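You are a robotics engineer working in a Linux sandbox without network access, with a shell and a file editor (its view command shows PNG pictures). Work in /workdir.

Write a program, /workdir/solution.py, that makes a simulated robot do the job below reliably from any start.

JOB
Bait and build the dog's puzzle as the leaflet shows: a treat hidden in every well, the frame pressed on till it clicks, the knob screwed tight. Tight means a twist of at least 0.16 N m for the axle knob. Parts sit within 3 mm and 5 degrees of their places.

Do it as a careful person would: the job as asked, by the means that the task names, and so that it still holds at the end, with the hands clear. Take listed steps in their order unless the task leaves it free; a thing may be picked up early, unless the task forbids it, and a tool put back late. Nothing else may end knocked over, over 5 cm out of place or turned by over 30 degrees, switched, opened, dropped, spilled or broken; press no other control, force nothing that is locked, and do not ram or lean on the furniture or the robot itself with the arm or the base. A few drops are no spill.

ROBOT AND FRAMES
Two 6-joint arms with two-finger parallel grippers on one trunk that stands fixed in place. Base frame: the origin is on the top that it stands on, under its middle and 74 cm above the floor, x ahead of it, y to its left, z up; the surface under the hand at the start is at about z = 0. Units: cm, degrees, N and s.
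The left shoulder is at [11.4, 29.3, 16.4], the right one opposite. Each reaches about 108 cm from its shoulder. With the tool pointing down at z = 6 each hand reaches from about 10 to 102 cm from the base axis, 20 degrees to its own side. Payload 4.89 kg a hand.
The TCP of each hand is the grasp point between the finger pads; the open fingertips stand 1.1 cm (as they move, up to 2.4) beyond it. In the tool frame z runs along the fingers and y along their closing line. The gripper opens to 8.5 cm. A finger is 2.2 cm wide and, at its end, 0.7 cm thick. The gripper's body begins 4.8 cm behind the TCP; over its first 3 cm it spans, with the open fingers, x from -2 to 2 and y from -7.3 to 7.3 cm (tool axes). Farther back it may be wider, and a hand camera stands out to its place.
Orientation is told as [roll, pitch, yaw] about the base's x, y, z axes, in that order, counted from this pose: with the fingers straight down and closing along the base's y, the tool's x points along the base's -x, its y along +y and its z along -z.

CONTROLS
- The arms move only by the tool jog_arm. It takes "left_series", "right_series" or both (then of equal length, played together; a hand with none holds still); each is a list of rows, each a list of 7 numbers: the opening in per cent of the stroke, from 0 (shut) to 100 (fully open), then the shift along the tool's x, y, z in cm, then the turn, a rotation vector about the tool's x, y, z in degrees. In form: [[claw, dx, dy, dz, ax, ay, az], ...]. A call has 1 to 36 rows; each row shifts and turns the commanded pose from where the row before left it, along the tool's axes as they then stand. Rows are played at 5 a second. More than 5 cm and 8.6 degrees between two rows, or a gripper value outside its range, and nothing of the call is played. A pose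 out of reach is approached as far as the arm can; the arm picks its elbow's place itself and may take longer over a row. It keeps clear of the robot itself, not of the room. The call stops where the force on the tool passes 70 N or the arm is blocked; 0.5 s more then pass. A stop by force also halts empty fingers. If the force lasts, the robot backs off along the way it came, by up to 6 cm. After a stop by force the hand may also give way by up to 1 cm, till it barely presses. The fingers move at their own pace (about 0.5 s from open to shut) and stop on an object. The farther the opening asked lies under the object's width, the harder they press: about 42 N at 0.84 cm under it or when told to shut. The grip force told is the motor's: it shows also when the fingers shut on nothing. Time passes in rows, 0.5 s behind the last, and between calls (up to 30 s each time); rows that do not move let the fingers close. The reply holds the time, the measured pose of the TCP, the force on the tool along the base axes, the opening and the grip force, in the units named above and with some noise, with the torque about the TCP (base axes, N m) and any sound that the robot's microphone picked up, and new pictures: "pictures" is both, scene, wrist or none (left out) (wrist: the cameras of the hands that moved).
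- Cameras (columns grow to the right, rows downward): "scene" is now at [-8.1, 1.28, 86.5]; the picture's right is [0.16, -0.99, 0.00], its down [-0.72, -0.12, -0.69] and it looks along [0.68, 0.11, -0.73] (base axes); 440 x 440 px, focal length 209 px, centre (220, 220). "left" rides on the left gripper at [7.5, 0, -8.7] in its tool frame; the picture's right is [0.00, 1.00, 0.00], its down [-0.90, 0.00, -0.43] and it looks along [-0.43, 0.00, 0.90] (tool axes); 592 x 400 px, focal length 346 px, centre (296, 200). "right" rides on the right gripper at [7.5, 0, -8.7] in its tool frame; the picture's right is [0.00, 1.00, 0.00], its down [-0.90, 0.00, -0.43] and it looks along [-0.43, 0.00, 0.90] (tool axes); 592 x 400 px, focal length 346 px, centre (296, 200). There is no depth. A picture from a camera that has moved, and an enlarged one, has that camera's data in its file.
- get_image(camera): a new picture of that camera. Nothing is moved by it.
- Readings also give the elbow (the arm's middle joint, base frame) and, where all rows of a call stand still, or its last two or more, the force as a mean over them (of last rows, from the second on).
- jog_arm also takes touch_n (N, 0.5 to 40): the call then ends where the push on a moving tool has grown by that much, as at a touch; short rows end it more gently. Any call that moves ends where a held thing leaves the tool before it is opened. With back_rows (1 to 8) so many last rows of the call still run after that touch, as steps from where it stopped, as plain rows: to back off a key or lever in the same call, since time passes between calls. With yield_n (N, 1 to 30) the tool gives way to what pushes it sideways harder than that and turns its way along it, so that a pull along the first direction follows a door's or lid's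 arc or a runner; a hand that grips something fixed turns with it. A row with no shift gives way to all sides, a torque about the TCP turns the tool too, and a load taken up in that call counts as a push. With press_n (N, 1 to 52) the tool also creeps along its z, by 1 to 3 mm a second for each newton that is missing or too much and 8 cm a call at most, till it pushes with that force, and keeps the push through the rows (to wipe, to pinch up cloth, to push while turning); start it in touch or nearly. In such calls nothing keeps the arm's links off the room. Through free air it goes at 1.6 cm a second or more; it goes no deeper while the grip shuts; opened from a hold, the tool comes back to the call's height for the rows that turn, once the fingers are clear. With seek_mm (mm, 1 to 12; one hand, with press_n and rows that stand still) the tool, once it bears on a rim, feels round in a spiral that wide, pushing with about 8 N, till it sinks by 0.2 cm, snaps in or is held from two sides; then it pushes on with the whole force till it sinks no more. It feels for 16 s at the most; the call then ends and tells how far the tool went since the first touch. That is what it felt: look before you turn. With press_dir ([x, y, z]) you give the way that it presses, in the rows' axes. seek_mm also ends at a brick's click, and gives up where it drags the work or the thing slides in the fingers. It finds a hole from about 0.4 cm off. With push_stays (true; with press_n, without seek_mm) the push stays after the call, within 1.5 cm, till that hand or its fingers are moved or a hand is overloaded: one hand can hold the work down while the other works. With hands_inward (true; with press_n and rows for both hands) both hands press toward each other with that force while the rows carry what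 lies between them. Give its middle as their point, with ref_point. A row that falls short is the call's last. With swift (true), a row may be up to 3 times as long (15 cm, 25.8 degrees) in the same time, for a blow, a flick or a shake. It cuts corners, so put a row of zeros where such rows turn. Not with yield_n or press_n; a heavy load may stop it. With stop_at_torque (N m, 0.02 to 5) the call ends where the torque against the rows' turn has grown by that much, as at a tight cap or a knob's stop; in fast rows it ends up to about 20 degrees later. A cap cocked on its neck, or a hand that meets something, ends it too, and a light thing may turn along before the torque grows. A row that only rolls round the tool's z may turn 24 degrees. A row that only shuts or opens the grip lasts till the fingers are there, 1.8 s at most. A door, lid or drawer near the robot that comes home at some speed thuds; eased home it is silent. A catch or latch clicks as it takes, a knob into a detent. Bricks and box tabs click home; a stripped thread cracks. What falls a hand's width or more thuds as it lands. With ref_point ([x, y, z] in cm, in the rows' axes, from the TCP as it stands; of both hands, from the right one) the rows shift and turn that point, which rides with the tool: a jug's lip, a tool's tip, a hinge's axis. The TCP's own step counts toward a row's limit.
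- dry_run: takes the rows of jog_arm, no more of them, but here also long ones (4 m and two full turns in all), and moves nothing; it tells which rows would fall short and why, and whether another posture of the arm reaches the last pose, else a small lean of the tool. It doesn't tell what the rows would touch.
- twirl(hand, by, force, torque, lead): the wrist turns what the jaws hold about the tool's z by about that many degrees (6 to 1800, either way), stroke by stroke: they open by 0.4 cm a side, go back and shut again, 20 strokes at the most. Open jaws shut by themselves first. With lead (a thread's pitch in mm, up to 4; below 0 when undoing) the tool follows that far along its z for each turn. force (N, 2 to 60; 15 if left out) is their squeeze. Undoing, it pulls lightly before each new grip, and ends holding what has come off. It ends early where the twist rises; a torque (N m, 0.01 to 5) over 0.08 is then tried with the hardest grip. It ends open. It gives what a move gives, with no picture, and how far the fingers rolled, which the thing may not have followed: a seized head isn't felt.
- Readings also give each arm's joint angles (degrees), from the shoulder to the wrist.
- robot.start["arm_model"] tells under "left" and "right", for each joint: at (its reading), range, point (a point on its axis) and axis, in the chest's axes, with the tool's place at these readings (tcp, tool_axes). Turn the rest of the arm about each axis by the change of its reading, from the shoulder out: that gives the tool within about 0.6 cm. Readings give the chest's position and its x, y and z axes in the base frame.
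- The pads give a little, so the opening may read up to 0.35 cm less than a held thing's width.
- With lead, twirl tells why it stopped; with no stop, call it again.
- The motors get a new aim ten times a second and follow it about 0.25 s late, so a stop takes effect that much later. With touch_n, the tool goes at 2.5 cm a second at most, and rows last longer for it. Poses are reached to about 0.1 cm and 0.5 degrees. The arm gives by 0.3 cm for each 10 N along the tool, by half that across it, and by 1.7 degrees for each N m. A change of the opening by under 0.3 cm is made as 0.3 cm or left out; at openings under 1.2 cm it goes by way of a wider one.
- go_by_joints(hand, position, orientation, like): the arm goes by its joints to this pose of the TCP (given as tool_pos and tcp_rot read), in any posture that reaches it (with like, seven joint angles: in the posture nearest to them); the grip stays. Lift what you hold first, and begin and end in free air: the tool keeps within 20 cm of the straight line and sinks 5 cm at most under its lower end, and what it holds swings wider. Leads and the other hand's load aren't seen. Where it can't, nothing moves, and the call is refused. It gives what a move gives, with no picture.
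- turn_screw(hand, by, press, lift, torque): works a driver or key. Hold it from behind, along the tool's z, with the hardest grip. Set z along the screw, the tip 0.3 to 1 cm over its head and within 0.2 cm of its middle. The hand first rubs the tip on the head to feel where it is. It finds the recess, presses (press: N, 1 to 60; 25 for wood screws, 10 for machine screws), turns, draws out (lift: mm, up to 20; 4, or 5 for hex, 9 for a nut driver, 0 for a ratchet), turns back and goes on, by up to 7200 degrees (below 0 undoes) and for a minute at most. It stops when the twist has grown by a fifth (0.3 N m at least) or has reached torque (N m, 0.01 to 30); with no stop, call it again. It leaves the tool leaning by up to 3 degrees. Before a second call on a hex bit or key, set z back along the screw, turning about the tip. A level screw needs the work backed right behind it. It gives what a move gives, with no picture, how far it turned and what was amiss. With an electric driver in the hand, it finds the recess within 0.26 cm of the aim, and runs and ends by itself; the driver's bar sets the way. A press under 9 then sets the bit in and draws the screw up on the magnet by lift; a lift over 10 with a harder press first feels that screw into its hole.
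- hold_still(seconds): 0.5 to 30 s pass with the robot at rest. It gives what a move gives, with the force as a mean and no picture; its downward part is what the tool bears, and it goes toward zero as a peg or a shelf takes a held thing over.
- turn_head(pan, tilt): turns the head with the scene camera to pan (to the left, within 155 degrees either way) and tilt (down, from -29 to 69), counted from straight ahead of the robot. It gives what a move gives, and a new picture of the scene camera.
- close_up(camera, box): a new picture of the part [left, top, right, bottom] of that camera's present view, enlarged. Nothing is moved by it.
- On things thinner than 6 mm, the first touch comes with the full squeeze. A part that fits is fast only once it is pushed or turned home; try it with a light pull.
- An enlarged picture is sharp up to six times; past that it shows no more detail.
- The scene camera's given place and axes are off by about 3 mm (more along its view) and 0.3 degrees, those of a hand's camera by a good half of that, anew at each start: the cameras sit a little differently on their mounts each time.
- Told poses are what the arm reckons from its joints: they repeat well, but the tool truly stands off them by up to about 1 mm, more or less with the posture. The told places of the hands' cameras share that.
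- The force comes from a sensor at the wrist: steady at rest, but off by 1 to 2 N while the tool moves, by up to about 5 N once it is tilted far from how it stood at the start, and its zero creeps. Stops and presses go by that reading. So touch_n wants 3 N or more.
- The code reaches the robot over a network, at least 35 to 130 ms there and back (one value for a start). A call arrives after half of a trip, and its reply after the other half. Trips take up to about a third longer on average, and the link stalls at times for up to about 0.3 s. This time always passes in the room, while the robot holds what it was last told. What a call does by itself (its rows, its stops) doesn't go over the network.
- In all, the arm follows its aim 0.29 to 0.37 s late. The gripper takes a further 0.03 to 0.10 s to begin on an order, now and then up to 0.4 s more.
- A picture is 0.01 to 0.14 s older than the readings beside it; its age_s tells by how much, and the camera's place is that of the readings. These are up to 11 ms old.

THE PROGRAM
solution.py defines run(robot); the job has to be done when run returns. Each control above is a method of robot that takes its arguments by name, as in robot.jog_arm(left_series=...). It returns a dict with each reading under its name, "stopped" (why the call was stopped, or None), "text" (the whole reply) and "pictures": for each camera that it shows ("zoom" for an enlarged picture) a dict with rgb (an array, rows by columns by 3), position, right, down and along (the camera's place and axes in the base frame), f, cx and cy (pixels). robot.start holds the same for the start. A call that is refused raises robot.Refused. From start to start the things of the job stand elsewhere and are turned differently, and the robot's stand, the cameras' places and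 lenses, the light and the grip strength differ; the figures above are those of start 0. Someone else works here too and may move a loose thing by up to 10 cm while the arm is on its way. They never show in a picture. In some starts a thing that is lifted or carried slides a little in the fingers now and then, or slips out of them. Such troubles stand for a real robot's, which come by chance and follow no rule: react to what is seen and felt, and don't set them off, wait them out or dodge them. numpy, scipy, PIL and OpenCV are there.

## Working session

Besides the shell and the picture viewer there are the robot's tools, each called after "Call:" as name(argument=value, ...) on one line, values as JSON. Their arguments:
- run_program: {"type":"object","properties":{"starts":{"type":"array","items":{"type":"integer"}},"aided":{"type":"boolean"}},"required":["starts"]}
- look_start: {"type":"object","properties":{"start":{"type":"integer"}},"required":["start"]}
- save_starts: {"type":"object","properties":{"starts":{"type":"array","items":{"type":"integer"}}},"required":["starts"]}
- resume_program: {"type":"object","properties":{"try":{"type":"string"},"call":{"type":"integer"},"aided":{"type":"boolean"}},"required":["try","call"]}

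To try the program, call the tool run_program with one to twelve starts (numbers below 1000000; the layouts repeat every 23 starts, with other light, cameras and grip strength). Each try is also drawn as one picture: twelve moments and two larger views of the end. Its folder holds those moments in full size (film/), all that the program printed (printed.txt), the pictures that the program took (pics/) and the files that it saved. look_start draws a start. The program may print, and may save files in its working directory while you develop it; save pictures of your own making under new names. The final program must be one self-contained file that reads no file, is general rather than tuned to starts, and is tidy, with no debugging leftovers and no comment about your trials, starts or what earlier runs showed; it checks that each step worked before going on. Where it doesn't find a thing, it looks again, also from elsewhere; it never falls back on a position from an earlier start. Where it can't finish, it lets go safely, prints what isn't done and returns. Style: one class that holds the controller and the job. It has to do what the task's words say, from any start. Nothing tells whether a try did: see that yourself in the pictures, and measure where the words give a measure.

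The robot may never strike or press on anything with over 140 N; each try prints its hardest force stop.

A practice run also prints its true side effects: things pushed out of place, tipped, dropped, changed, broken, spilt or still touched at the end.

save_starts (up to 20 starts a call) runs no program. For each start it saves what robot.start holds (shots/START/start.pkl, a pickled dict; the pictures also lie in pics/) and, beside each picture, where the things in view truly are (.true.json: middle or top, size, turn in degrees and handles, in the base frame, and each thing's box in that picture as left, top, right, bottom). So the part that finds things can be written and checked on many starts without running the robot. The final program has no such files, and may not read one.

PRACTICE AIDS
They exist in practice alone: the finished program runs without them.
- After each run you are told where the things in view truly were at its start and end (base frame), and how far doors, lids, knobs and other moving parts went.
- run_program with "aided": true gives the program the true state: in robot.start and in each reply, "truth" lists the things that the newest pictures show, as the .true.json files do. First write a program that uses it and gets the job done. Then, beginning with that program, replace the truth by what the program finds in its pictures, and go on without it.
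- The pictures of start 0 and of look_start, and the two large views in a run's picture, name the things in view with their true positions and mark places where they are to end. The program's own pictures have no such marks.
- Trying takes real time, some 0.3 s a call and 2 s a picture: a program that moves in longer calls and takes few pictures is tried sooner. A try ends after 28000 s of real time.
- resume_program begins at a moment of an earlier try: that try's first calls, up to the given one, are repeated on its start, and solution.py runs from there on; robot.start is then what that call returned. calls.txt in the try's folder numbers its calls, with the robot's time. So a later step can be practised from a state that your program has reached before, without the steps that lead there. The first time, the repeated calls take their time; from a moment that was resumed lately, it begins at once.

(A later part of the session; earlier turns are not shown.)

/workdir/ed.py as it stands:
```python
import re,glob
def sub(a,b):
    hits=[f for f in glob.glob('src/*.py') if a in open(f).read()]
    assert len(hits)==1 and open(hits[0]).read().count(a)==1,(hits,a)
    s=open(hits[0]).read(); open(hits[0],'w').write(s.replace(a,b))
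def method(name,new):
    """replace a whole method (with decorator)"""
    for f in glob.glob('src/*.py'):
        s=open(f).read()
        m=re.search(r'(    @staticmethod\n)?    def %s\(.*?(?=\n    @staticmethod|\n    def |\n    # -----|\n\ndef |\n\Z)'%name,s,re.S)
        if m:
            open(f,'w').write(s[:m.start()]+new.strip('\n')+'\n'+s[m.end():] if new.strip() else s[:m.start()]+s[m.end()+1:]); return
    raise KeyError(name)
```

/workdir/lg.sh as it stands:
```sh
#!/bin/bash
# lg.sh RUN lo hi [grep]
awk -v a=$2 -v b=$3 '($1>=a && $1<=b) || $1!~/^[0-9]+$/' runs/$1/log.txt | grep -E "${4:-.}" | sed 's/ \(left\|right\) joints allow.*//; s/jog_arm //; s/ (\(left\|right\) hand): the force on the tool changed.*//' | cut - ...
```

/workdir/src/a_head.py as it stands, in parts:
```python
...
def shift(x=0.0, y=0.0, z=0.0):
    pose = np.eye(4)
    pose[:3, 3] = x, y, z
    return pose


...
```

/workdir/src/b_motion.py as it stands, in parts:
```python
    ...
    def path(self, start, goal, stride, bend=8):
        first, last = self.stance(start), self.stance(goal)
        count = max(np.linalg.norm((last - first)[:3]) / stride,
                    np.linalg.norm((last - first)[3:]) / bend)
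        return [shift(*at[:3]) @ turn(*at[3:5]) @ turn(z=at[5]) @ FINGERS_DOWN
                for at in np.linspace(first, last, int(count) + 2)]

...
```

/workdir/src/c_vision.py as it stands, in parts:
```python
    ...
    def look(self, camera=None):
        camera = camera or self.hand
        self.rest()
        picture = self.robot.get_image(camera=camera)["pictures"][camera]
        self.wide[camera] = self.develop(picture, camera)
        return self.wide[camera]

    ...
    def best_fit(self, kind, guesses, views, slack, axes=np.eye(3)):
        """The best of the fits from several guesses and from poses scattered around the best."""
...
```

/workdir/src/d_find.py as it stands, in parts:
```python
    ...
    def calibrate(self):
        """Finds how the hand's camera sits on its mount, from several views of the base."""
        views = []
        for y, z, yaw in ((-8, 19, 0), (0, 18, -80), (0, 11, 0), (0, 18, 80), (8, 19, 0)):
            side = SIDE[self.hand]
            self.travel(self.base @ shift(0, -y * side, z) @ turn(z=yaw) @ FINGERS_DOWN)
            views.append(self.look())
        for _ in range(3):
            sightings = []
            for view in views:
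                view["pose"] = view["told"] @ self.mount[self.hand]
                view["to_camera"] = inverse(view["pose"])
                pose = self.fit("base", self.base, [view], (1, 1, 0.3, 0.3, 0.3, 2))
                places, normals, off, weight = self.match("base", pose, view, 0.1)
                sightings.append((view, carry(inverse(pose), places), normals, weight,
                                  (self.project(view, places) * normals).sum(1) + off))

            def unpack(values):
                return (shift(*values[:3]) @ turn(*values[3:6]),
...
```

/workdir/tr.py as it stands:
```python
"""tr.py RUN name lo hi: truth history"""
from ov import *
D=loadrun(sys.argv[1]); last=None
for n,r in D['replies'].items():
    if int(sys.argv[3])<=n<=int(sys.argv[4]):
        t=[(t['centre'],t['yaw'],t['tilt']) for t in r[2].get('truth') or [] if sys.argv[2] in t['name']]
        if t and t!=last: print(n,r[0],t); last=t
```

```bash
cd /workdir && python3 - <<'E'
from ed import *
sub('''            views.append(self.look())
        for _ in range(3):
''','''            views.append(self.look())
        guesses = [self.base @ shift(*step) for step in product(range(-3, 4), repeat=2)]
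        self.base = self.best_fit("base", guesses, views, (1, 1, 0, 0, 0, 3)).pose
        for _ in range(3):
''')
sub('''        count = max(np.linalg.norm((last - first)[:3]) / stride,
                    np.linalg.norm((last - first)[3:]) / bend)
''','''        way = last - first
        count = max(np.linalg.norm(way[:3]) / stride, (np.hypot(*way[3:5]) + abs(way[5])) / bend)
''')
E
W=200 ./lg.sh 024_start58 0 9999 "STEP|drag|press_n|locate|plan_grip|free_place|pick|sits|stopped" | sed 's/ T\[[^]]*\]//' | head -150
```

```text
   0    0.0 === STEP -4 finding the work place
   6    6.6 === STEP -3 finding the parts on the right
  33   43.6 === STEP -2 making room for the left arm
  39   50.0 locate(ring <32.30 -14.98 1.00 y-0.1 t0.0>) -> (ring <32.28 -14.77 0.03 y2.4 t0.0> 0.94)  cpu1.7
  40   50.0  plan_grip(ring) -> (<32.28 -14.77 0.03 y-0.0 t0.0> <0.00 0.00 2.50 y30.0 t0.0> 2.80 4.30) 
  48   63.3 pick(ring) -> None in hand <0.03 0.00 -2.42 y-30.1 t0.6> w2.71 g38.3
  49   63.3  free_place() -> <44.95 -28.00 3.42 y-59.9 t0.6> 
  65  100.3 === STEP -1 finding the parts on the left
  95  139.3 === STEP 0 a treat in a cone's well
 101  145.7 locate(treat) -> (treat <62.92 7.49 0.98 y2.6 t0.0> 0.90)  cpu1.5
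 102  145.7  plan_grip(treat) -> (<62.92 7.49 0.98 y0.1 t0.0> <0.00 0.00 2.69 y-15.0 t0.0> 2.60 4.10) 
 115  164.2 pick(treat) -> None in hand <0.02 -0.02 -2.62 y14.7 t0.4> w2.52 g1.9
 117  166.5  STEP !! TEST DROP treat f=0.47 <59.58 11.49 9.70 y0.1 t0.1>
 119  169.0 STEP !! Setback('the treat has slipped from the fingers')
 121  171.9 === STEP 0 a treat in a cone's well
 133  179.1 sits(treat <5.80 8.20 -1.40 y0.0 t0.0>) -> False 
 153  196.5 locate(treat) -> (treat <61.84 11.17 0.95 y125.0 t0.0> 0.74)  cpu11.9
 153  196.5  plan_grip(treat) -> None 
 157  211.9   * {'press_n': 4} pos[64.07, 12.06, 4.61] rot[-0.1, 0.2, -14.9] F[-1.2, -0.2, 4.1] w0.17 g2.9 
 158  217.7  drag((treat <61.84 11.17 0.95 y125.0 t0.0> 0.74) (2.31 0.96 0.00)) -> None 
 158  217.7  pick !! there is no room to take the treat
 158  217.7 STEP !! Setback('there is no room to take the treat')
 158  217.7 === STEP 0 a treat in a cone's well
 170  225.6 sits(treat <5.80 8.20 -1.40 y0.0 t0.0>) -> False 
 190  242.6 locate(treat) -> (treat <63.02 11.88 0.95 y135.0 t0.0> 0.75)  cpu10.5
 191  242.6  plan_grip(treat) -> (<63.02 11.88 0.95 y0.1 t0.0> <0.00 0.00 2.69 y-15.0 t0.0> 2.60 4.10) 
 202  266.1 pick(treat) -> None in hand <0.00 -0.01 -2.70 y15.2 t0.1> w2.52 g2.4
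 222  286.9 sits(treat <5.80 8.20 -1.40 y0.0 t0.0>) -> True 
 222  286.9 === STEP 6 a slider over its well
 228  292.0 locate(slider) -> (slider <38.60 36.21 1.02 y20.8 t0.0> 0.88) 
 229  292.0  plan_grip(slider) -> (<38.60 36.21 1.02 y20.8 t0.0> <0.00 0.00 3.51 y0.0 t0.0> 1.60 3.10) 
 237  304.0 pick(slider) -> None in hand <0.08 -0.05 -3.48 y-0.0 t0.4> w1.61 g36.8
 239  306.8  STEP !! TEST DROP slider f=0.49 <41.73 22.36 10.46 y20.8 t0.4>
 241  309.2 STEP !! Setback('the slider has slipped from the fingers')
 243  312.2 === STEP 6 a slider over its well
 255  320.4 sits(slider <-5.00 0.00 0.00 y0.0 t0.0>) -> False 
 275  338.2 locate(slider) -> (slider <40.76 24.63 3.15 y-159.2 t54.2> 0.66)  cpu13.4
 275  338.2  plan_grip(slider) -> None 
 279  356.9   * {'press_n': 4} pos[38.95, 24.4, 7.65] rot[0.5, -0.5, 29.8] F[0.4, 5.4, 10.8] w0.24 g1.9 
 280  362.6  drag((slider <40.76 24.63 3.15 y-159.2 t54.2> 0.66) (-1.77 -1.77 0.00)) -> None 
 280  362.6  pick !! there is no room to take the slider
 280  362.6 STEP !! Setback('there is no room to take the slider')
 280  362.6 === STEP 6 a slider over its well
 292  372.1 sits(slider <-5.00 0.00 0.00 y0.0 t0.0>) -> False 
 312  389.4 locate(slider) -> (slider <40.79 24.55 3.11 y-149.8 t54.3> 0.56)  cpu12.5
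 312  389.4  plan_grip(slider) -> None 
 316  407.7   * {'press_n': 4} pos[38.83, 24.22, 7.13] rot[-0.1, -0.3, 30.3] F[0.6, 2.2, 5.1] w0.31 g1.6 
 317  413.5  drag((slider <40.79 24.55 3.11 y-149.8 t54.3> 0.56) (-1.77 -1.77 0.00)) -> None 
 317  413.5  pick !! there is no room to take the slider
 317  413.5 STEP !! Setback('there is no room to take the slider')
 317  413.5 === STEP 6 a slider over its well
 329  422.1 sits(slider <-5.00 0.00 0.00 y0.0 t0.0>) -> False 
 349  439.5 locate(slider) -> (slider <40.47 23.23 3.07 y-148.0 t54.3> 0.74)  cpu11.3
 351  439.5  plan_grip(slider) -> (<40.47 23.23 3.07 y-148.0 t54.3> <-0.00 -1.20 -0.92 y-90.0 t60.0> 4.80 5.50) 
 359  460.7 pick(slider) -> None in hand <-0.18 0.03 -1.53 y-90.0 t60.1> w4.8 g34.5
 359  460.7 STEP !! Setback('the slider is askew in the fingers')
 360  460.7  free_place() -> <58.78 26.54 3.72 y-89.6 t55.0> 
 366  473.0 === STEP 6 a slider over its well
 378  482.4 sits(slider <-5.00 0.00 0.00 y0.0 t0.0>) -> False 
 389  492.9 locate(slider) -> (slider <58.79 26.43 0.97 y0.1 t0.0> 0.77)  cpu11.4
 390  492.9  plan_grip(slider) -> (<58.79 26.43 0.97 y0.1 t0.0> <0.00 0.00 3.51 y0.0 t0.0> 1.60 3.10) 
 398  512.9 pick(slider) -> None in hand <-0.02 -0.03 -3.52 y0.1 t0.1> w1.61 g32.5
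 418  534.7 sits(slider <-5.00 0.00 0.00 y0.0 t0.0>) -> True 
 418  534.7 === STEP 9 a cone over its well
 424  539.2 locate(cone) -> (cone <42.72 28.22 1.01 y-0.9 t0.0> 0.83)  cpu1.7
 425  539.2  plan_grip(cone) -> (<42.72 28.22 1.01 y0.1 t0.0> <0.00 0.00 5.27 y0.0 t0.0> 2.20 3.70) 
 433  551.4 pick(cone) -> None in hand <-0.03 0.01 -5.30 y0.3 t0.4> w2.16 g35.4
 435  554.0  STEP !! TEST DROP cone f=0.48 <49.02 22.50 9.67 y0.0 t0.1>
 437  556.4 STEP !! Setback('the cone has slipped from the fingers')
 439  559.4 === STEP 9 a cone over its well
 451  566.7 sits(cone <5.80 8.20 -0.70 y0.0 t0.0>) -> False 
 471  584.0 locate(cone) -> (cone <48.99 22.47 3.24 y14.1 t0.4> 0.69)  cpu12.4
 472  584.0  plan_grip(cone) -> (<48.99 22.47 3.24 y0.1 t0.4> <0.00 0.00 5.27 y-15.0 t0.0> 2.20 3.70) 
 480  604.7 pick(cone) -> None in hand <-0.05 -0.03 -5.29 y14.9 t0.3> w2.21 g35.0
 500  626.8 sits(cone <5.80 8.20 -0.70 y0.0 t0.0>) -> True 
 500  626.8 === STEP 12 the orange cup
 514  641.8 locate(orange cup) -> (orange cup <42.92 -36.26 0.67 y-139.6 t10.6> 0.81)  cpu4.7
 515  641.8  plan_grip(orange cup) -> (<42.92 -36.26 0.67 y-139.6 t10.6> <-1.00 0.00 2.59 y0.0 t0.0> 4.05 5.55) 
 524  659.3 pick(orange cup) -> None in hand <0.99 0.02 -2.61 y0.1 t0.3> w4.08 g36.8
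 545  691.5 sits(orange cup <-1.70 -8.96 0.00 y0.0 t0.0>) -> True 
 545  691.5 === STEP 14 the yellow cup
 551  696.2 locate(yellow cup) -> (yellow cup <43.52 -22.50 1.04 y-0.2 t0.0> 0.80)  cpu1.6
 552  696.2  plan_grip(yellow cup) -> (<43.52 -22.50 1.04 y-0.2 t0.0> <-1.00 0.00 2.59 y0.0 t0.0> 4.05 5.55) 
 560  707.9 pick(yellow cup) -> None in hand <1.02 0.05 -2.60 y0.3 t0.1> w4.08 g35.8
 562  711.1  STEP !! TEST DROP yellow cup f=0.75 <47.05 -6.20 11.81 y-0.1 t0.3>
 564  713.7 STEP !! Setback('the yellow cup has slipped from the fingers')
 566  716.6 === STEP 14 the yellow cup
 578  724.3 sits(yellow cup <-1.70 -8.96 2.00 y0.0 t0.0>) -> False 
 617  779.4 locate(yellow cup) -> (yellow cup <47.22 -11.31 3.60 y168.5 t19.7> 0.81)  cpu37.1
 619  779.4  plan_grip(yellow cup) -> (<47.22 -11.31 3.60 y168.5 t19.7> <3.68 0.00 -0.70 y0.0 t30.0> 4.84 5.54) 
 627  807.6 pick(yellow cup) -> None in hand <2.89 0.01 -2.40 y-0.1 t29.8> w4.8 g35.1
 627  807.6 STEP !! Setback('the yellow cup is askew in the fingers')
 628  807.6  free_place() -> <47.26 -22.06 10.01 y1.0 t55.0> 
 633  820.7 === STEP 14 the yellow cup
 645  829.2 sits(yellow cup <-1.70 -8.96 2.00 y0.0 t0.0>) -> False 
 661  843.6 locate(yellow cup) -> (yellow cup <51.10 -28.45 1.01 y-104.4 t0.0> 0.88)  cpu20.6
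 662  843.6  plan_grip(yellow cup) -> (<51.10 -28.45 1.01 y-104.4 t0.0> <-1.00 0.00 2.59 y0.0 t0.0> 4.05 5.55) 
 670  874.3 pick(yellow cup) -> None in hand <0.99 0.03 -2.64 y0.1 t0.3> w4.08 g36.4
 690  902.7 sits(yellow cup <-1.70 -8.96 2.00 y0.0 t0.0>) -> True 
 690  902.7 === STEP 16 the lid
 696  907.2 locate(lid) -> (lid <43.69 -14.60 1.05 y-177.6 t0.0> 0.80) 
 697  907.2  plan_grip(lid) -> (<43.69 -14.60 1.05 y-177.6 t0.0> <-1.00 0.00 2.39 y180.0 t0.0> 4.05 5.55) 
 705  919.1 pick(lid) -> None in hand <-0.94 0.01 -2.38 y179.8 t0.4> w4.08 g35.2
 725  950.0 sits(lid <-1.70 -8.96 4.00 y0.0 t0.0>) -> True 
 725  950.0 === STEP 17 the spacer ring
 731  955.1 locate(ring) -> (ring <44.94 -28.03 1.03 y-0.3 t0.0> 0.95) 
 732  955.1  plan_grip(ring) -> (<44.94 -28.03 1.03 y-0.0 t0.0> <0.00 0.00 2.50 y0.0 t0.0> 2.80 4.30) 
 740  967.7 pick(ring) -> None in hand <-0.01 0.02 -2.50 y-0.0 t0.2> w2.69 g39.1
 742  970.9  STEP !! TEST DROP ring f=0.79 <44.84 -6.66 12.04 y-0.0 t0.1>
 744  973.5 STEP !! Setback('the ring has slipped from the fingers')
 746  976.4 === STEP 17 the spacer ring
 758  983.9 sits(ring <-5.18 -8.96 5.00 y0.0 t0.0>) -> False 
 778 1000.5 locate(ring) -> (ring <44.88 -9.25 1.01 y0.4 t0.0> 0.91)  cpu11.8
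 778 1000.5  plan_grip(ring) -> None 
 782 1016.0   * {'press_n': 4} pos[44.92, -11.94, 4.12] rot[0.1, -0.1, 30.1] F[0.4, 0.5, 1.1] w0.29 g0.0 
 783 1021.8  drag((ring <44.88 -9.25 1.01 y0.4 t0.0> 0.91) (-0.00 -2.50 0.00)) -> None 
 783 1021.8  pick !! there is no room to take the ring
 783 1021.8 STEP !! Setback('there is no room to take the ring')
 783 1021.8 === STEP 17 the spacer ring
 795 1029.6 sits(ring <-5.18 -8.96 5.00 y0.0 t0.0>) -> False 
 815 1045.9 locate(ring) -> (ring <44.88 -9.24 0.99 y-1.2 t0.1> 0.91)  cpu9.7
 816 1045.9  plan_grip(ring) -> (<44.88 -9.24 0.99 y-0.0 t0.1> <0.00 0.00 2.50 y75.0 t0.0> 2.80 4.30) 
 824 1065.0 pick(ring) -> None in hand <-0.04 0.15 -2.49 y-75.1 t0.1> w2.81 g35.4
 844 1087.7 sits(ring <-5.18 -8.96 5.00 y0.0 t0.0>) -> True 
 844 1087.7 === STEP 18 the knob
 850 1093.2 locate(knob) -> (knob <54.12 -34.10 0.99 y-13.1 t0.0> 0.75) 
 851 1093.2  plan_grip(knob) -> (<54.12 -34.10 0.99 y-13.1 t0.0> <0.00 0.00 2.73 y0.0 t0.0> 3.25 4.75) 
 859 1104.3 pick(knob) -> None in hand <-0.05 -0.05 -2.71 y-0.4 t0.1> w3.12 g33.0
 861 1107.9  STEP !! TEST DROP knob f=0.83 <46.47 -6.57 11.96 y-13.2 t0.0>
 863 1110.7 STEP !! Setback('the knob has slipped from the fingers')
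 865 1113.7 === STEP 18 the knob
 971 1268.5 locate(knob) -> (knob <45.76 -10.64 3.18 y168.5 t0.5> 0.72)  cpu53.6
 972 1268.5  plan_grip(knob) -> (<45.76 -10.64 3.18 y168.5 t0.5> <0.00 0.96 -0.40 y90.0 t45.0> 3.39 4.89) 
 980 1292.0 pick(knob) -> None in hand <0.42 0.03 -0.99 y89.7 t44.9> w3.17 g38.7
 980 1292.0 STEP !! Setback('the knob is askew in the fingers')
 981 1292.0  free_place() -> <43.20 -12.50 3.48 y-59.4 t55.0> 
 986 1303.8 === STEP 18 the knob
1104 1469.7  locate !! no loose knob is in sight
1104 1469.7 STEP !! Unfinished('no loose knob is in sight')
1104 1469.7 STEP !! GAVE UP Unfinished('no loose knob is in sight')
1104 1469.7 === STEP 19 the lock pin
1121 1504.9 locate(pin) -> (pin <55.55 -15.52 1.00 y-1.1 t0.0> 0.77) 
1122 1504.9  plan_grip(pin) -> (<55.55 -15.52 1.00 y0.1 t0.0> <0.00 0.00 8.59 y30.0 t0.0> 1.80 3.30) 
1130 1516.7 pick(pin) -> None in hand <-0.02 0.05 -8.55 y-30.3 t0.2> w1.75 g32.7
1132 1519.2  STEP !! TEST DROP pin f=0.60 <51.19 -6.87 9.76 y0.1 t0.2>
1134 1521.7 STEP !! Setback('the pin has slipped from the fingers')
1136 1524.5 === STEP 19 the lock pin
1159 1551.4 sits(pin <-1.70 -8.96 -1.00 y0.0 t0.0>) -> False 
1179 1568.0 locate(pin) -> (pin <51.41 -15.21 1.37 y-84.2 t85.0> 0.79)  cpu12.0
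1179 1568.0  plan_grip(pin) -> None 
```

```bash
cd /workdir && W=200 ./lg.sh 024_start58 1179 9999 "STEP|drag|press_n|locate|plan_grip|free_place|pick|sits|stopped|check_load|insert" | sed 's/ T\[[^]]*\]//' | head -70; W=170 ./lg.sh 024_start58 865 1104 "measure|trace|survey|lay_down|touch_n|dry" | head -50; python3 tr.py 024_start58 knob 860 1110
```

```text
1179 1568.0 locate(pin) -> (pin <51.41 -15.21 1.37 y-84.2 t85.0> 0.79)  cpu12.0
1179 1568.0  plan_grip(pin) -> None 
1183 1583.8   * {'press_n': 4} pos[49.91, -11.67, 4.99] rot[0.0, 0.0, 15.3] F[-0.4, 0.1, 1.9] w0.19 g0.1 
1184 1589.3  drag((pin <51.41 -15.21 1.37 y-84.2 t85.0> 0.79) (-0.96 -2.31 0.00)) -> None 
1184 1589.3  pick !! there is no room to take the pin
1184 1589.3 STEP !! Setback('there is no room to take the pin')
1184 1589.3 === STEP 19 the lock pin
1207 1615.6 sits(pin <-1.70 -8.96 -1.00 y0.0 t0.0>) -> False 
1227 1632.1 locate(pin) -> (pin <51.34 -15.24 1.38 y-83.5 t85.0> 0.83)  cpu11.2
1228 1632.1  plan_grip(pin) -> (<51.34 -15.24 1.38 y-83.5 t85.0> <1.84 0.00 7.15 y0.0 t90.0> 1.80 3.30)  cpu2.4
1236 1656.6 pick(pin) -> None in hand <7.10 -0.05 -1.84 y-0.4 t90.0> w1.75 g31.8 cpu2.4
1236 1656.6  insert !! the pin is askew in the fingers
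1236 1656.6 STEP !! Setback('the pin is askew in the fingers')
1237 1656.6  free_place() -> <44.04 -16.18 3.83 y0.6 t5.0> 
1242 1667.1 === STEP 19 the lock pin
1265 1693.7 sits(pin <-1.70 -8.96 -1.00 y0.0 t0.0>) -> False 
1281 1706.8 locate(pin) -> (pin <50.85 -16.15 1.38 y0.5 t85.0> 0.87)  cpu10.6
1283 1706.8  plan_grip(pin) -> (<50.85 -16.15 1.38 y0.5 t85.0> <1.73 0.00 7.91 y0.0 t110.0> 1.80 3.30) 
1291 1727.8 pick(pin) -> None in hand <6.90 -0.00 -4.32 y-0.3 t70.0> w1.75 g31.9
1291 1727.8  insert !! the pin is askew in the fingers
1291 1727.8 STEP !! Setback('the pin is askew in the fingers')
1292 1727.8  free_place() -> <43.17 -16.21 3.77 y0.4 t15.0> 
1297 1736.2 === STEP 19 the lock pin
1320 1763.2 sits(pin <-1.70 -8.96 -1.00 y0.0 t0.0>) -> False 
1336 1776.1 locate(pin) -> (pin <50.89 -16.21 1.37 y0.3 t85.0> 0.84)  cpu10.0
1338 1776.1  plan_grip(pin) -> (<50.89 -16.21 1.37 y0.3 t85.0> <1.73 0.00 7.91 y0.0 t110.0> 1.80 3.30) 
1346 1796.3 pick(pin) -> None in hand <6.83 -0.03 -4.31 y-0.1 t70.1> w1.75 g32.9
1346 1796.3  insert !! the pin is askew in the fingers
1346 1796.3 STEP !! Setback('the pin is askew in the fingers')
1347 1796.3  free_place() -> <43.24 -16.17 3.79 y0.3 t14.9> 
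1352 1804.7 === STEP 19 the lock pin
1375 1832.2 sits(pin <-1.70 -8.96 -1.00 y0.0 t0.0>) -> False 
1391 1845.2 locate(pin) -> (pin <50.87 -16.21 1.35 y0.1 t85.0> 0.81)  cpu10.2
1393 1845.2  plan_grip(pin) -> (<50.87 -16.21 1.35 y0.1 t85.0> <1.73 0.00 7.91 y0.0 t110.0> 1.80 3.30) 
1401 1865.8 pick(pin) -> None in hand <6.85 0.05 -4.26 y-0.0 t70.2> w1.75 g32.1
1401 1865.8  insert !! the pin is askew in the fingers
1401 1865.8 STEP !! Setback('the pin is askew in the fingers')
1402 1865.8  free_place() -> <43.24 -16.24 3.74 y0.2 t14.8> 
1407 1874.2 === STEP 19 the lock pin
1430 1901.2 sits(pin <-1.70 -8.96 -1.00 y0.0 t0.0>) -> False 
1446 1914.1 locate(pin) -> (pin <50.96 -16.14 1.35 y0.5 t85.0> 0.80)  cpu9.4
1448 1914.1  plan_grip(pin) -> (<50.96 -16.14 1.35 y0.5 t85.0> <1.73 0.00 7.91 y0.0 t110.0> 1.80 3.30) 
1456 1933.8 pick(pin) -> None in hand <6.87 -0.09 -4.29 y0.2 t70.2> w1.75 g36.9
1456 1933.8  insert !! the pin is askew in the fingers
1456 1933.8 STEP !! Setback('the pin is askew in the fingers')
1457 1933.8  free_place() -> <44.20 -19.95 3.77 y29.9 t14.8> 
1460 1936.5  * {'touch_n': 4} pos[44.28, -19.94, 3.78] rot[0.0, -14.6, 30.3] F[-0.2, -0.2, 1.6] w1.75 g36.4 stopped in row 13
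1462 1943.1 === STEP 19 the lock pin
1485 1970.3 sits(pin <-1.70 -8.96 -1.00 y0.0 t0.0>) -> False 
1501 1983.4 locate(pin) -> (pin <50.91 -16.07 1.42 y30.1 t85.0> 0.83)  cpu9.6
1506 1983.4  plan_grip(pin) -> (<50.91 -16.07 1.42 y30.1 t85.0> <1.64 0.00 8.47 y0.0 t50.0> 1.80 3.30) 
1514 2003.6 pick(pin) -> None in hand <5.44 -0.07 -6.63 y-0.2 t50.1> w1.75 g37.3
1519 2009.7  check_load() -> None in hand <5.62 -0.02 -6.52 y-0.3 t51.7> w1.75 g37.1
1524 2022.1 insert(<-1.70 -8.96 -1.00 y0.0 t0.0> 5.00 -1.00) -> None 
1532 2031.2 sits(pin <-1.70 -8.96 -1.00 y0.0 t0.0>) -> True 
 885 1132.5   measure((knob <43.88 -8.68 3.57 y-4.0 t24.4> 0.33)) -> (knob <44.71 -10.69 1.65 y-17.7 t76.2> 0.39)  cpu11.2
 885 1132.5  trace((knob <46.47 -6.57 11.95 y-13.2 t0.0> 1.00)) -> None  cpu13.8
 892 1151.9  survey(((-12 30) (-2 12))) -> None con 34.4 42.2 0.71; con 40.8 44.5 0.70; sli 48.4 47.9 0.84; fra 64.3 -22.4 0.52; pin 55.6 -15.7 0.81; tre 55.1 48.2 0.84; 
 912 1175.4  measure((knob <45.29 -10.01 1.00 y-0.0 t0.0> 0.35)) -> (knob <45.53 -11.67 2.79 y15.5 t98.5> 0.44)  cpu10.6
 922 1198.2  survey(((-12 30) (-2 12))) -> None con 34.2 43.1 0.89; con 40.8 44.5 0.68; sli 48.4 47.8 0.90; fra 64.3 -22.4 0.52; pin 55.6 -15.7 0.81; tre 69.2 47.9 0.81; 
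 942 1221.4  measure((knob <55.19 7.86 1.00 y0.1 t0.0> 0.24)) -> (knob <52.85 8.31 6.21 y-62.2 t61.9> 0.32)  cpu12.0
 952 1246.4  survey(((6 34) (-16 20))) -> None con 34.2 43.1 0.89; con 40.8 44.5 0.68; sli 48.4 47.8 0.90; fra 64.6 -22.3 0.65; pin 55.6 -15.7 0.74; tre 50.3 26.7 0.83; t
 971 1268.5  measure((knob <45.29 -9.99 1.00 y-0.1 t0.0> 0.37)) -> (knob <45.76 -10.64 3.18 y168.5 t0.5> 0.72)  cpu11.1
 978 1286.0  * {'touch_n': 5} pos[45.63, -11.5, 3.58] rot[-1.0, -45.3, 79.7] F[-2.5, -0.3, 0.8] T[-0.1, -0.24, -0.24] w4.92 g0.1 
 984 1297.6  * {'touch_n': 4} pos[43.21, -12.46, 3.58] rot[1.1, 54.6, -58.7] F[-1.6, 0.6, 2.2] T[-0.33, -0.3, -0.15] w3.17 g38.9 
 986 1303.8 lay_down() -> None 
1002 1318.1  measure((knob <40.96 -8.99 1.00 y-0.1 t0.0> 0.37)) -> (knob <39.87 -9.57 2.57 y50.2 t55.0> 0.40)  cpu11.3
1009 1337.5  survey(((-12 30) (-2 12))) -> None con 34.2 43.1 0.89; con 40.8 44.5 0.68; sli 48.4 47.8 0.90; fra 64.3 -22.4 0.51; pin 55.6 -15.7 0.81; tre 69.2 47.9 0.81; 
1022 1351.1  measure((knob <54.97 7.99 1.00 y-0.0 t0.0> 0.22)) -> (knob <54.07 7.96 2.36 y29.0 t44.1> 0.35)  cpu11.8
1030 1373.0  survey(((-12 30) (-2 12))) -> None con 34.2 43.1 0.89; con 40.8 44.5 0.68; sli 48.4 47.8 0.90; fra 64.3 -22.4 0.51; pin 55.6 -15.7 0.81; tre 69.2 47.9 0.79; 
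1062 1401.9  measure((knob <64.28 -27.14 1.00 y0.1 t0.0> 0.29)) -> (knob <62.97 -27.38 2.17 y17.3 t84.2> 0.42)  cpu10.2
1070 1421.0  survey(((6 34) (-16 20))) -> None con 34.2 43.1 0.89; con 40.8 44.5 0.68; sli 48.4 47.8 0.90; fra 64.6 -22.3 0.63; pin 55.9 -15.7 0.73; tre 50.3 26.6 0.82; t
1083 1434.3  measure((knob <54.97 7.95 1.00 y-0.1 t0.0> 0.26)) -> (knob <54.77 8.07 6.82 y-3.0 t58.6> 0.30)  cpu12.5
1091 1457.4  survey(((6 34) (-16 20))) -> None con 34.1 42.8 0.89; con 40.8 45.1 0.70; sli 48.4 47.8 0.86; fra 64.6 -22.3 0.63; pin 55.9 -15.7 0.73; tre 68.8 47.9 0.80; t
1104 1469.7  measure((knob <40.93 -9.19 1.00 y0.1 t0.0> 0.36)) -> (knob <39.81 -9.46 3.06 y82.1 t65.3> 0.41)  cpu12.6
860 jog_arm [([54.0, -34.0, 13.0], 10.0, 0)]
861 jog_arm [([46.4, -6.5, 13.1], 10.0, 0)]
862 jog_arm [([45.7, -10.7, 2.1], -34.0, 180)]
979 jog_arm [([45.8, -10.7, 2.1], -34.0, 180)]
980 jog_arm [([45.8, -10.7, 5.1], -34.0, 180)]
982 jog_arm [([42.4, -11.1, 6.0], -146.0, 79)]
983 jog_arm [([42.4, -11.1, 5.9], -146.0, 79)]
984 jog_arm [([42.4, -11.1, 3.0], -146.0, 80)]
985 jog_arm [([42.3, -10.8, 2.6], -149.0, 90)]
```

```bash
cd /workdir && W=170 ./lg.sh 024_start54 59 9999 "TEST|drag|press_n|locate|free_place|pick\(|sits.*True|stopped|check_load|insert|GAVE" | sed 's/ T\[[^]]*\]//' | head -130
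```

```text
  59   79.2 STEP !! GAVE UP Unfinished("the hand's camera doesn't show the base where it should be")
  73   95.3 locate(treat) -> (treat <53.17 27.80 0.99 y-0.1 t0.0> 0.96)  cpu4.4
  89  116.9 pick(treat) -> None in hand <1.13 0.02 -2.65 y-0.1 t40.0> w2.56 g2.5 cpu3.4
  89  116.9  insert !! the treat is askew in the fingers
  90  116.9  free_place() -> <58.80 30.13 3.75 y-0.1 t40.0> 
 102  130.0 locate(treat) -> (treat <58.05 30.19 0.99 y0.7 t0.0> 0.96)  cpu1.7
 115  149.3 pick(treat) -> None in hand <-0.03 -0.03 -2.70 y-15.0 t0.4> w2.56 g2.6 cpu4.1
 117  151.4  STEP !! TEST DROP treat f=0.51 <57.64 23.13 9.71 y-0.2 t0.1>
 119  153.8  insert !! the treat has slipped from the fingers
 154  181.0 locate(treat) -> (treat <51.68 33.08 0.97 y-81.7 t0.0> 0.66)  cpu13.2
 158  196.1   * {'press_n': 4} pos[49.24, 33.22, 4.61] rot[0.2, -0.1, 0.3] F[2.0, 0.8, 3.2] w0.2 g0.0 
 159  201.6  drag((treat <51.68 33.08 0.97 y-81.7 t0.0> 0.66) (-2.50 0.00 0.00)) -> None 
 182  218.1 locate(treat) -> (treat <67.66 27.71 0.96 y0.1 t0.0> 0.62)  cpu11.3
 192  238.6 pick(treat) -> None in hand <-0.03 -0.05 -2.75 y-0.1 t0.4> w2.52 g2.1
 197  242.5  check_load() -> None in hand <0.03 -0.04 -2.81 y-0.1 t0.7> w2.52 g2.2
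 204  251.9 insert(<5.80 8.20 -1.40 y0.0 t0.0> 0.00 -0.20) -> None 
 212  257.9 sits(treat <5.80 8.20 -1.40 y0.0 t0.0>) -> True 
 218  262.4 locate(slider) -> (slider <50.91 41.72 1.03 y93.3 t0.0> 0.90)  cpu1.7
 227  274.8 pick(slider) -> None in hand <0.01 -0.10 -3.48 y-0.0 t0.4> w1.6 g36.7
 229  277.8  STEP !! TEST DROP slider f=0.59 <47.62 21.69 10.42 y93.3 t0.2>
 231  280.1  insert !! the slider has slipped from the fingers
 265  308.8 locate(slider) -> (slider <47.82 21.71 3.88 y-88.0 t0.7> 0.68)  cpu13.2
 268  322.3   * {'touch_n': 3} pos[48.19, 21.85, 8.42] rot[0.1, -0.1, -30.1] F[-0.1, -0.2, 1.6] w0.36 g0.0 stopped in row 5
 269  325.0  drag((slider <47.82 21.71 3.88 y-88.0 t0.7> 0.68) (-0.00 -2.50 0.00)) -> None 
 301  348.2 locate(slider) -> (slider <48.14 21.72 3.17 y-87.8 t0.0> 0.63)  cpu11.4
 310  369.0 pick(slider) -> None in hand <-0.00 0.04 -3.54 y-0.3 t0.3> w1.6 g37.2
 315  374.1  check_load() -> None in hand <0.02 -0.03 -3.54 y-0.2 t0.3> w1.6 g38.2
 322  384.2 insert(<-5.00 0.00 0.00 y0.0 t0.0> 0.80 0.00) -> None 
 330  390.7 sits(slider <-5.00 0.00 0.00 y0.0 t0.0>) -> True 
 336  394.9 locate(cone) -> (cone <40.55 31.20 1.03 y-1.5 t0.0> 0.86)  cpu1.7
 345  406.5 pick(cone) -> None in hand <-0.03 -0.02 -5.32 y0.2 t0.2> w2.2 g35.3
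 347  409.0  STEP !! TEST DROP cone f=0.56 <49.00 22.92 9.62 y-0.3 t0.1>
 349  411.3  insert !! the cone has slipped from the fingers
 395  457.1 locate(cone) -> (cone <49.03 25.31 3.44 y30.1 t109.1> 0.60)  cpu24.7
 405  479.7 pick(cone) -> None in hand <3.83 0.01 -1.76 y0.3 t90.0> w2.16 g43.3
 405  479.7  insert !! the cone is askew in the fingers
 406  479.7  free_place() -> <49.94 27.42 6.35 y89.5 t55.0> 
 434  509.9 locate(cone) -> (cone <49.56 28.66 1.01 y8.6 t0.0> 0.54)  cpu11.3
 443  530.0 pick(cone) -> None in hand <0.02 0.04 -5.32 y0.1 t0.4> w2.16 g42.3
 448  533.7  check_load() -> None in hand <0.01 -0.04 -5.36 y0.1 t0.3> w2.16 g43.4
 455  543.8 insert(<5.80 8.20 -0.70 y0.0 t0.0> 0.00 -0.70) -> None 
 463  550.3 sits(cone <5.80 8.20 -0.70 y0.0 t0.0>) -> True 
 498  593.5 locate(orange cup) -> (orange cup <39.71 -36.00 0.75 y67.2 t10.3> 0.55)  cpu24.5
 508  622.0 pick(orange cup) -> None in hand <-1.08 -0.01 -2.67 y179.7 t0.4> w4.04 g38.1
 514  633.2  check_load() -> None in hand <-1.42 0.01 -2.73 y179.8 t1.6> w3.96 g35.2
 521  641.4  * {'touch_n': 6, 'yield_n': 2} pos[46.8, -1.01, 10.61] rot[0.2, 1.1, -178.6] F[0.5, 1.1, -0.4] w3.96 g34.6 stopped in row 17
 522  645.3  * {'touch_n': 6, 'yield_n': 2} pos[46.77, -0.98, 10.47] rot[0.2, 1.2, -178.5] F[0.6, 0.2, -0.1] w3.96 g34.6 stopped in row 4
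 525  649.6  check_load() -> None in hand <-1.32 -0.03 -2.82 y179.7 t10.3> w3.92 g43.8
 525  649.6  insert !! the orange cup is askew in the fingers
 526  649.6  free_place() -> <65.10 -3.52 3.54 y-89.0 t10.3> 
 538  672.7 locate(orange cup) -> (orange cup <65.17 -1.61 1.00 y91.0 t0.0> 0.86)  cpu1.9
 547  685.5 pick(orange cup) -> None in hand <0.94 0.00 -2.65 y0.2 t0.4> w4.08 g40.8
 552  690.7  check_load() -> None in hand <1.04 -0.02 -2.72 y-0.0 t0.4> w4.08 g40.4
 560  708.1 insert(<-1.70 -8.96 0.00 y0.0 t0.0> 7.20 0.00) -> None 
 568  714.6 sits(orange cup <-1.70 -8.96 0.00 y0.0 t0.0>) -> True 
 574  719.0 locate(yellow cup) -> (yellow cup <38.65 -22.92 1.03 y16.7 t0.0> 0.84)  cpu1.5
 583  730.4 pick(yellow cup) -> None in hand <1.10 0.06 -2.61 y0.2 t0.5> w4.04 g38.7
 585  733.2  STEP !! TEST DROP yellow cup f=0.73 <45.74 -6.79 11.86 y16.6 t0.3>
 587  735.5  insert !! the yellow cup has slipped from the fingers
 621  761.7 locate(yellow cup) -> (yellow cup <46.91 -10.45 1.44 y-4.3 t15.6> 0.56)  cpu16.4
 625  780.3   * {'press_n': 4} pos[52.37, -12.42, 5.37] rot[0.3, 0.4, -0.1] F[-2.6, -0.9, 6.1] w0.2 g0.1 
 626  785.9  drag((yellow cup <46.91 -10.45 1.44 y-4.3 t15.6> 0.56) (2.50 0.00 0.00)) -> None 
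 658  809.1 locate(yellow cup) -> (yellow cup <46.95 -9.84 1.00 y-6.8 t0.0> 0.69)  cpu18.9
 662  832.5   * {'press_n': 4} pos[49.37, -9.71, 5.39] rot[0.1, -0.1, 30.1] F[-2.0, -0.3, 2.7] w0.28 g0.4 
 663  838.1  drag((yellow cup <46.95 -9.84 1.00 y-6.8 t0.0> 0.69) (2.50 0.00 0.00)) -> None 
 695  861.5 locate(yellow cup) -> (yellow cup <47.00 -9.82 0.97 y-6.7 t0.1> 0.62)  cpu18.2
 699  884.1   * {'press_n': 4} pos[49.35, -9.67, 5.38] rot[0.3, -0.1, 30.1] F[-2.0, -0.6, 4.2] w0.36 g0.0 
 700  889.7  drag((yellow cup <47.00 -9.82 0.97 y-6.7 t0.1> 0.62) (2.50 0.00 0.00)) -> None 
 732  912.5 locate(yellow cup) -> (yellow cup <46.98 -9.83 1.00 y-6.6 t0.0> 0.70)  cpu17.3
 736  934.6   * {'press_n': 4} pos[49.29, -9.74, 5.38] rot[0.1, 0.2, 29.9] F[-0.6, -1.1, 1.8] w0.24 g0.0 
 737  940.2  drag((yellow cup <46.98 -9.83 1.00 y-6.6 t0.0> 0.70) (2.50 0.00 0.00)) -> None 
 769  963.4 locate(yellow cup) -> (yellow cup <47.01 -9.80 0.96 y-6.6 t0.1> 0.61)  cpu17.1
 773  984.8   * {'press_n': 4} pos[49.45, -9.73, 5.41] rot[0.1, 0.2, 30.4] F[-1.6, -1.5, 3.8] w0.32 g0.1 
 774  991.0  drag((yellow cup <47.01 -9.80 0.96 y-6.6 t0.1> 0.61) (2.50 0.00 0.00)) -> None 
 806 1014.2 locate(yellow cup) -> (yellow cup <47.00 -9.83 0.96 y-6.7 t0.1> 0.65)  cpu16.2
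 810 1035.0   * {'press_n': 4} pos[49.42, -9.74, 5.39] rot[0.1, 0.3, 30.4] F[-1.8, -1.7, 3.5] w0.32 g0.0 
 811 1041.2  drag((yellow cup <47.00 -9.83 0.96 y-6.7 t0.1> 0.65) (2.50 0.00 0.00)) -> None 
 843 1064.1 locate(yellow cup) -> (yellow cup <47.01 -9.82 0.97 y-6.5 t0.1> 0.67)  cpu17.3
 847 1085.9   * {'press_n': 4} pos[49.31, -9.74, 5.39] rot[0.0, 0.1, 29.9] F[-1.6, -1.3, 4.1] w0.2 g0.1 
 848 1091.4  drag((yellow cup <47.01 -9.82 0.97 y-6.5 t0.1> 0.67) (2.50 0.00 0.00)) -> None 
 880 1114.6 locate(yellow cup) -> (yellow cup <46.98 -9.81 0.99 y-6.5 t0.0> 0.61)  cpu18.2
 884 1137.0   * {'press_n': 4} pos[49.29, -9.75, 5.39] rot[0.1, 0.1, 30.2] F[-0.2, -0.8, 2.3] w0.24 g0.0 
 885 1142.6  drag((yellow cup <46.98 -9.81 0.99 y-6.5 t0.0> 0.61) (2.50 0.00 0.00)) -> None 
 917 1165.6 locate(yellow cup) -> (yellow cup <47.02 -9.81 0.96 y-6.5 t0.1> 0.62)  cpu16.8
 921 1186.8   * {'press_n': 4} pos[49.4, -9.67, 5.39] rot[0.1, 0.2, 30.2] F[-0.8, -1.6, 4.0] w0.32 g0.2 
 922 1192.4  drag((yellow cup <47.02 -9.81 0.96 y-6.5 t0.1> 0.62) (2.50 0.00 0.00)) -> None 
 954 1215.5 locate(yellow cup) -> (yellow cup <47.01 -9.80 0.98 y-6.3 t0.1> 0.67)  cpu17.1
 958 1237.0   * {'press_n': 4} pos[49.31, -9.6, 5.4] rot[0.0, 0.1, 30.3] F[-0.9, -0.9, 3.0] w0.28 g0.1 
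 959 1242.6  drag((yellow cup <47.01 -9.80 0.98 y-6.3 t0.1> 0.67) (2.50 0.00 0.00)) -> None 
 991 1266.3 locate(yellow cup) -> (yellow cup <47.01 -9.79 0.98 y-6.3 t0.1> 0.68)  cpu18.1
 995 1288.6   * {'press_n': 4} pos[49.41, -9.7, 5.4] rot[0.1, 0.1, 30.0] F[-1.5, -0.9, 4.2] w0.24 g0.2 
 996 1294.2  drag((yellow cup <47.01 -9.79 0.98 y-6.3 t0.1> 0.68) (2.50 0.00 0.00)) -> None 
 996 1294.2 STEP !! GAVE UP Setback('there is no room to take the yellow cup')
1002 1298.3 locate(lid) -> (lid <43.59 -14.49 1.05 y0.3 t0.0> 0.90)  cpu1.6
1006 1306.6   * {'press_n': 4} pos[43.71, -16.84, 4.38] rot[0.1, -0.2, 15.0] F[0.0, 2.2, 3.3] w0.24 g0.5 
1007 1312.2  drag((lid <43.59 -14.49 1.05 y0.3 t0.0> 0.90) (-0.00 -2.50 0.00)) -> None 
1013 1315.7 locate(lid) -> (lid <43.60 -14.49 1.04 y0.3 t0.0> 0.90)  cpu1.6
1017 1323.9   * {'press_n': 4} pos[43.66, -16.84, 4.4] rot[0.3, -0.2, 15.2] F[1.0, 1.7, 3.3] w0.2 g1.3 
1018 1329.2  drag((lid <43.60 -14.49 1.04 y0.3 t0.0> 0.90) (-0.00 -2.50 0.00)) -> None 
1024 1332.7 locate(lid) -> (lid <43.59 -14.48 1.04 y0.2 t0.0> 0.89) 
1028 1340.8   * {'press_n': 4} pos[43.78, -16.86, 4.4] rot[0.1, 0.0, 15.1] F[1.3, 2.3, 3.9] w0.24 g1.0 
1029 1346.3  drag((lid <43.59 -14.48 1.04 y0.2 t0.0> 0.89) (-0.00 -2.50 0.00)) -> None 
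1035 1349.8 locate(lid) -> (lid <43.58 -14.51 1.04 y0.2 t0.0> 0.90)  cpu1.5
1039 1357.9   * {'press_n': 4} pos[43.62, -16.85, 4.39] rot[0.3, 0.0, 15.2] F[0.5, 3.6, 6.0] w0.28 g1.0 
1040 1363.3  drag((lid <43.58 -14.51 1.04 y0.2 t0.0> 0.90) (-0.00 -2.50 0.00)) -> None 
1046 1366.8 locate(lid) -> (lid <43.58 -14.52 1.04 y0.2 t0.0> 0.90)  cpu1.5
1050 1375.4   * {'press_n': 4} pos[43.7, -16.91, 4.4] rot[0.4, -0.2, 15.1] F[0.9, 1.5, 4.0] w0.32 g0.8 
1051 1381.0  drag((lid <43.58 -14.52 1.04 y0.2 t0.0> 0.90) (-0.00 -2.50 0.00)) -> None 
1057 1384.5 locate(lid) -> (lid <43.60 -14.54 1.04 y0.1 t0.0> 0.90)  cpu1.6
1061 1392.7   * {'press_n': 4} pos[43.76, -16.87, 4.39] rot[-0.1, -0.1, 14.7] F[1.7, 2.0, 3.2] w0.36 g1.0 
1062 1398.0  drag((lid <43.60 -14.54 1.04 y0.1 t0.0> 0.90) (-0.00 -2.50 0.00)) -> None 
1068 1401.5 locate(lid) -> (lid <43.58 -14.55 1.04 y0.1 t0.0> 0.89)  cpu1.5
1072 1409.6   * {'press_n': 4} pos[43.69, -16.93, 4.41] rot[0.2, -0.1, 15.0] F[1.3, 2.1, 4.0] w0.32 g1.0 
1073 1415.2  drag((lid <43.58 -14.55 1.04 y0.1 t0.0> 0.89) (-0.00 -2.50 0.00)) -> None 
1079 1418.7 locate(lid) -> (lid <43.59 -14.56 1.04 y0.1 t0.0> 0.90) 
1083 1427.2   * {'press_n': 4} pos[43.7, -16.93, 4.39] rot[0.5, -0.2, 15.0] F[1.0, 1.9, 3.2] w0.24 g0.5 
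1084 1432.8  drag((lid <43.59 -14.56 1.04 y0.1 t0.0> 0.90) (-0.00 -2.50 0.00)) -> None 
1090 1436.3 locate(lid) -> (lid <43.59 -14.57 1.04 y0.0 t0.0> 0.90)  cpu1.5
1094 1445.0   * {'press_n': 4} pos[43.72, -16.94, 4.42] rot[0.0, 0.0, 15.2] F[1.3, 1.9, 3.1] w0.36 g0.8 
1095 1450.5  drag((lid <43.59 -14.57 1.04 y0.0 t0.0> 0.90) (-0.00 -2.50 0.00)) -> None 
1101 1454.0 locate(lid) -> (lid <43.59 -14.57 1.05 y0.0 t0.0> 0.90)  cpu1.6
1105 1462.3   * {'press_n': 4} pos[43.84, -17.01, 4.41] rot[-0.1, 0.0, 15.1] F[0.5, 1.2, 3.4] w0.28 g0.3 
1106 1467.9  drag((lid <43.59 -14.57 1.05 y0.0 t0.0> 0.90) (-0.00 -2.50 0.00)) -> None 
1112 1471.4 locate(lid) -> (lid <43.59 -14.58 1.04 y-0.0 t0.0> 0.90) 
1116 1479.4   * {'press_n': 4} pos[43.71, -16.89, 4.41] rot[0.2, 0.0, 14.8] F[1.7, 2.1, 3.3] w0.24 g0.5 
1117 1485.0  drag((lid <43.59 -14.58 1.04 y-0.0 t0.0> 0.90) (-0.00 -2.50 0.00)) -> None 
1123 1488.5 locate(lid) -> (lid <43.58 -14.58 1.03 y-0.0 t0.0> 0.91)  cpu1.5
1127 1497.2   * {'press_n': 4} pos[43.7, -17.01, 4.41] rot[0.5, -0.4, 15.1] F[1.1, 1.4, 2.7] w0.32 g0.5 
1128 1502.8  drag((lid <43.58 -14.58 1.03 y-0.0 t0.0> 0.91) (-0.00 -2.50 0.00)) -> None 
1128 1502.8 STEP !! GAVE UP Setback('there is no room to take the lid')
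```

```bash
cd /workdir && cat ov2.py; python3 ov2.py 024_start58:865-1003:knob
```

```text
"""ov2.py RUN:lo-hi[:kind] ... -> last fit per picture"""
from ov import *
out=[]
for a in sys.argv[1:]:
    d,r,*k=a.split(':'); lo,hi=map(int,r.split('-')); D=loadrun(d); ims=[]
    for who,kind,pose,views in D['fits']:
        if (kind in k if k else kind not in('base','mat')):
            ims+=[(v['n'],(D,v['n'],v['cam'],kind,pose,d[-7:]+' '+who)) for v in views if lo<=v['n']<=hi]
    out+=list(dict(ims).values())
out=out[:20]; montage([tile(*i) for i in out],min(4,len(out)))
```

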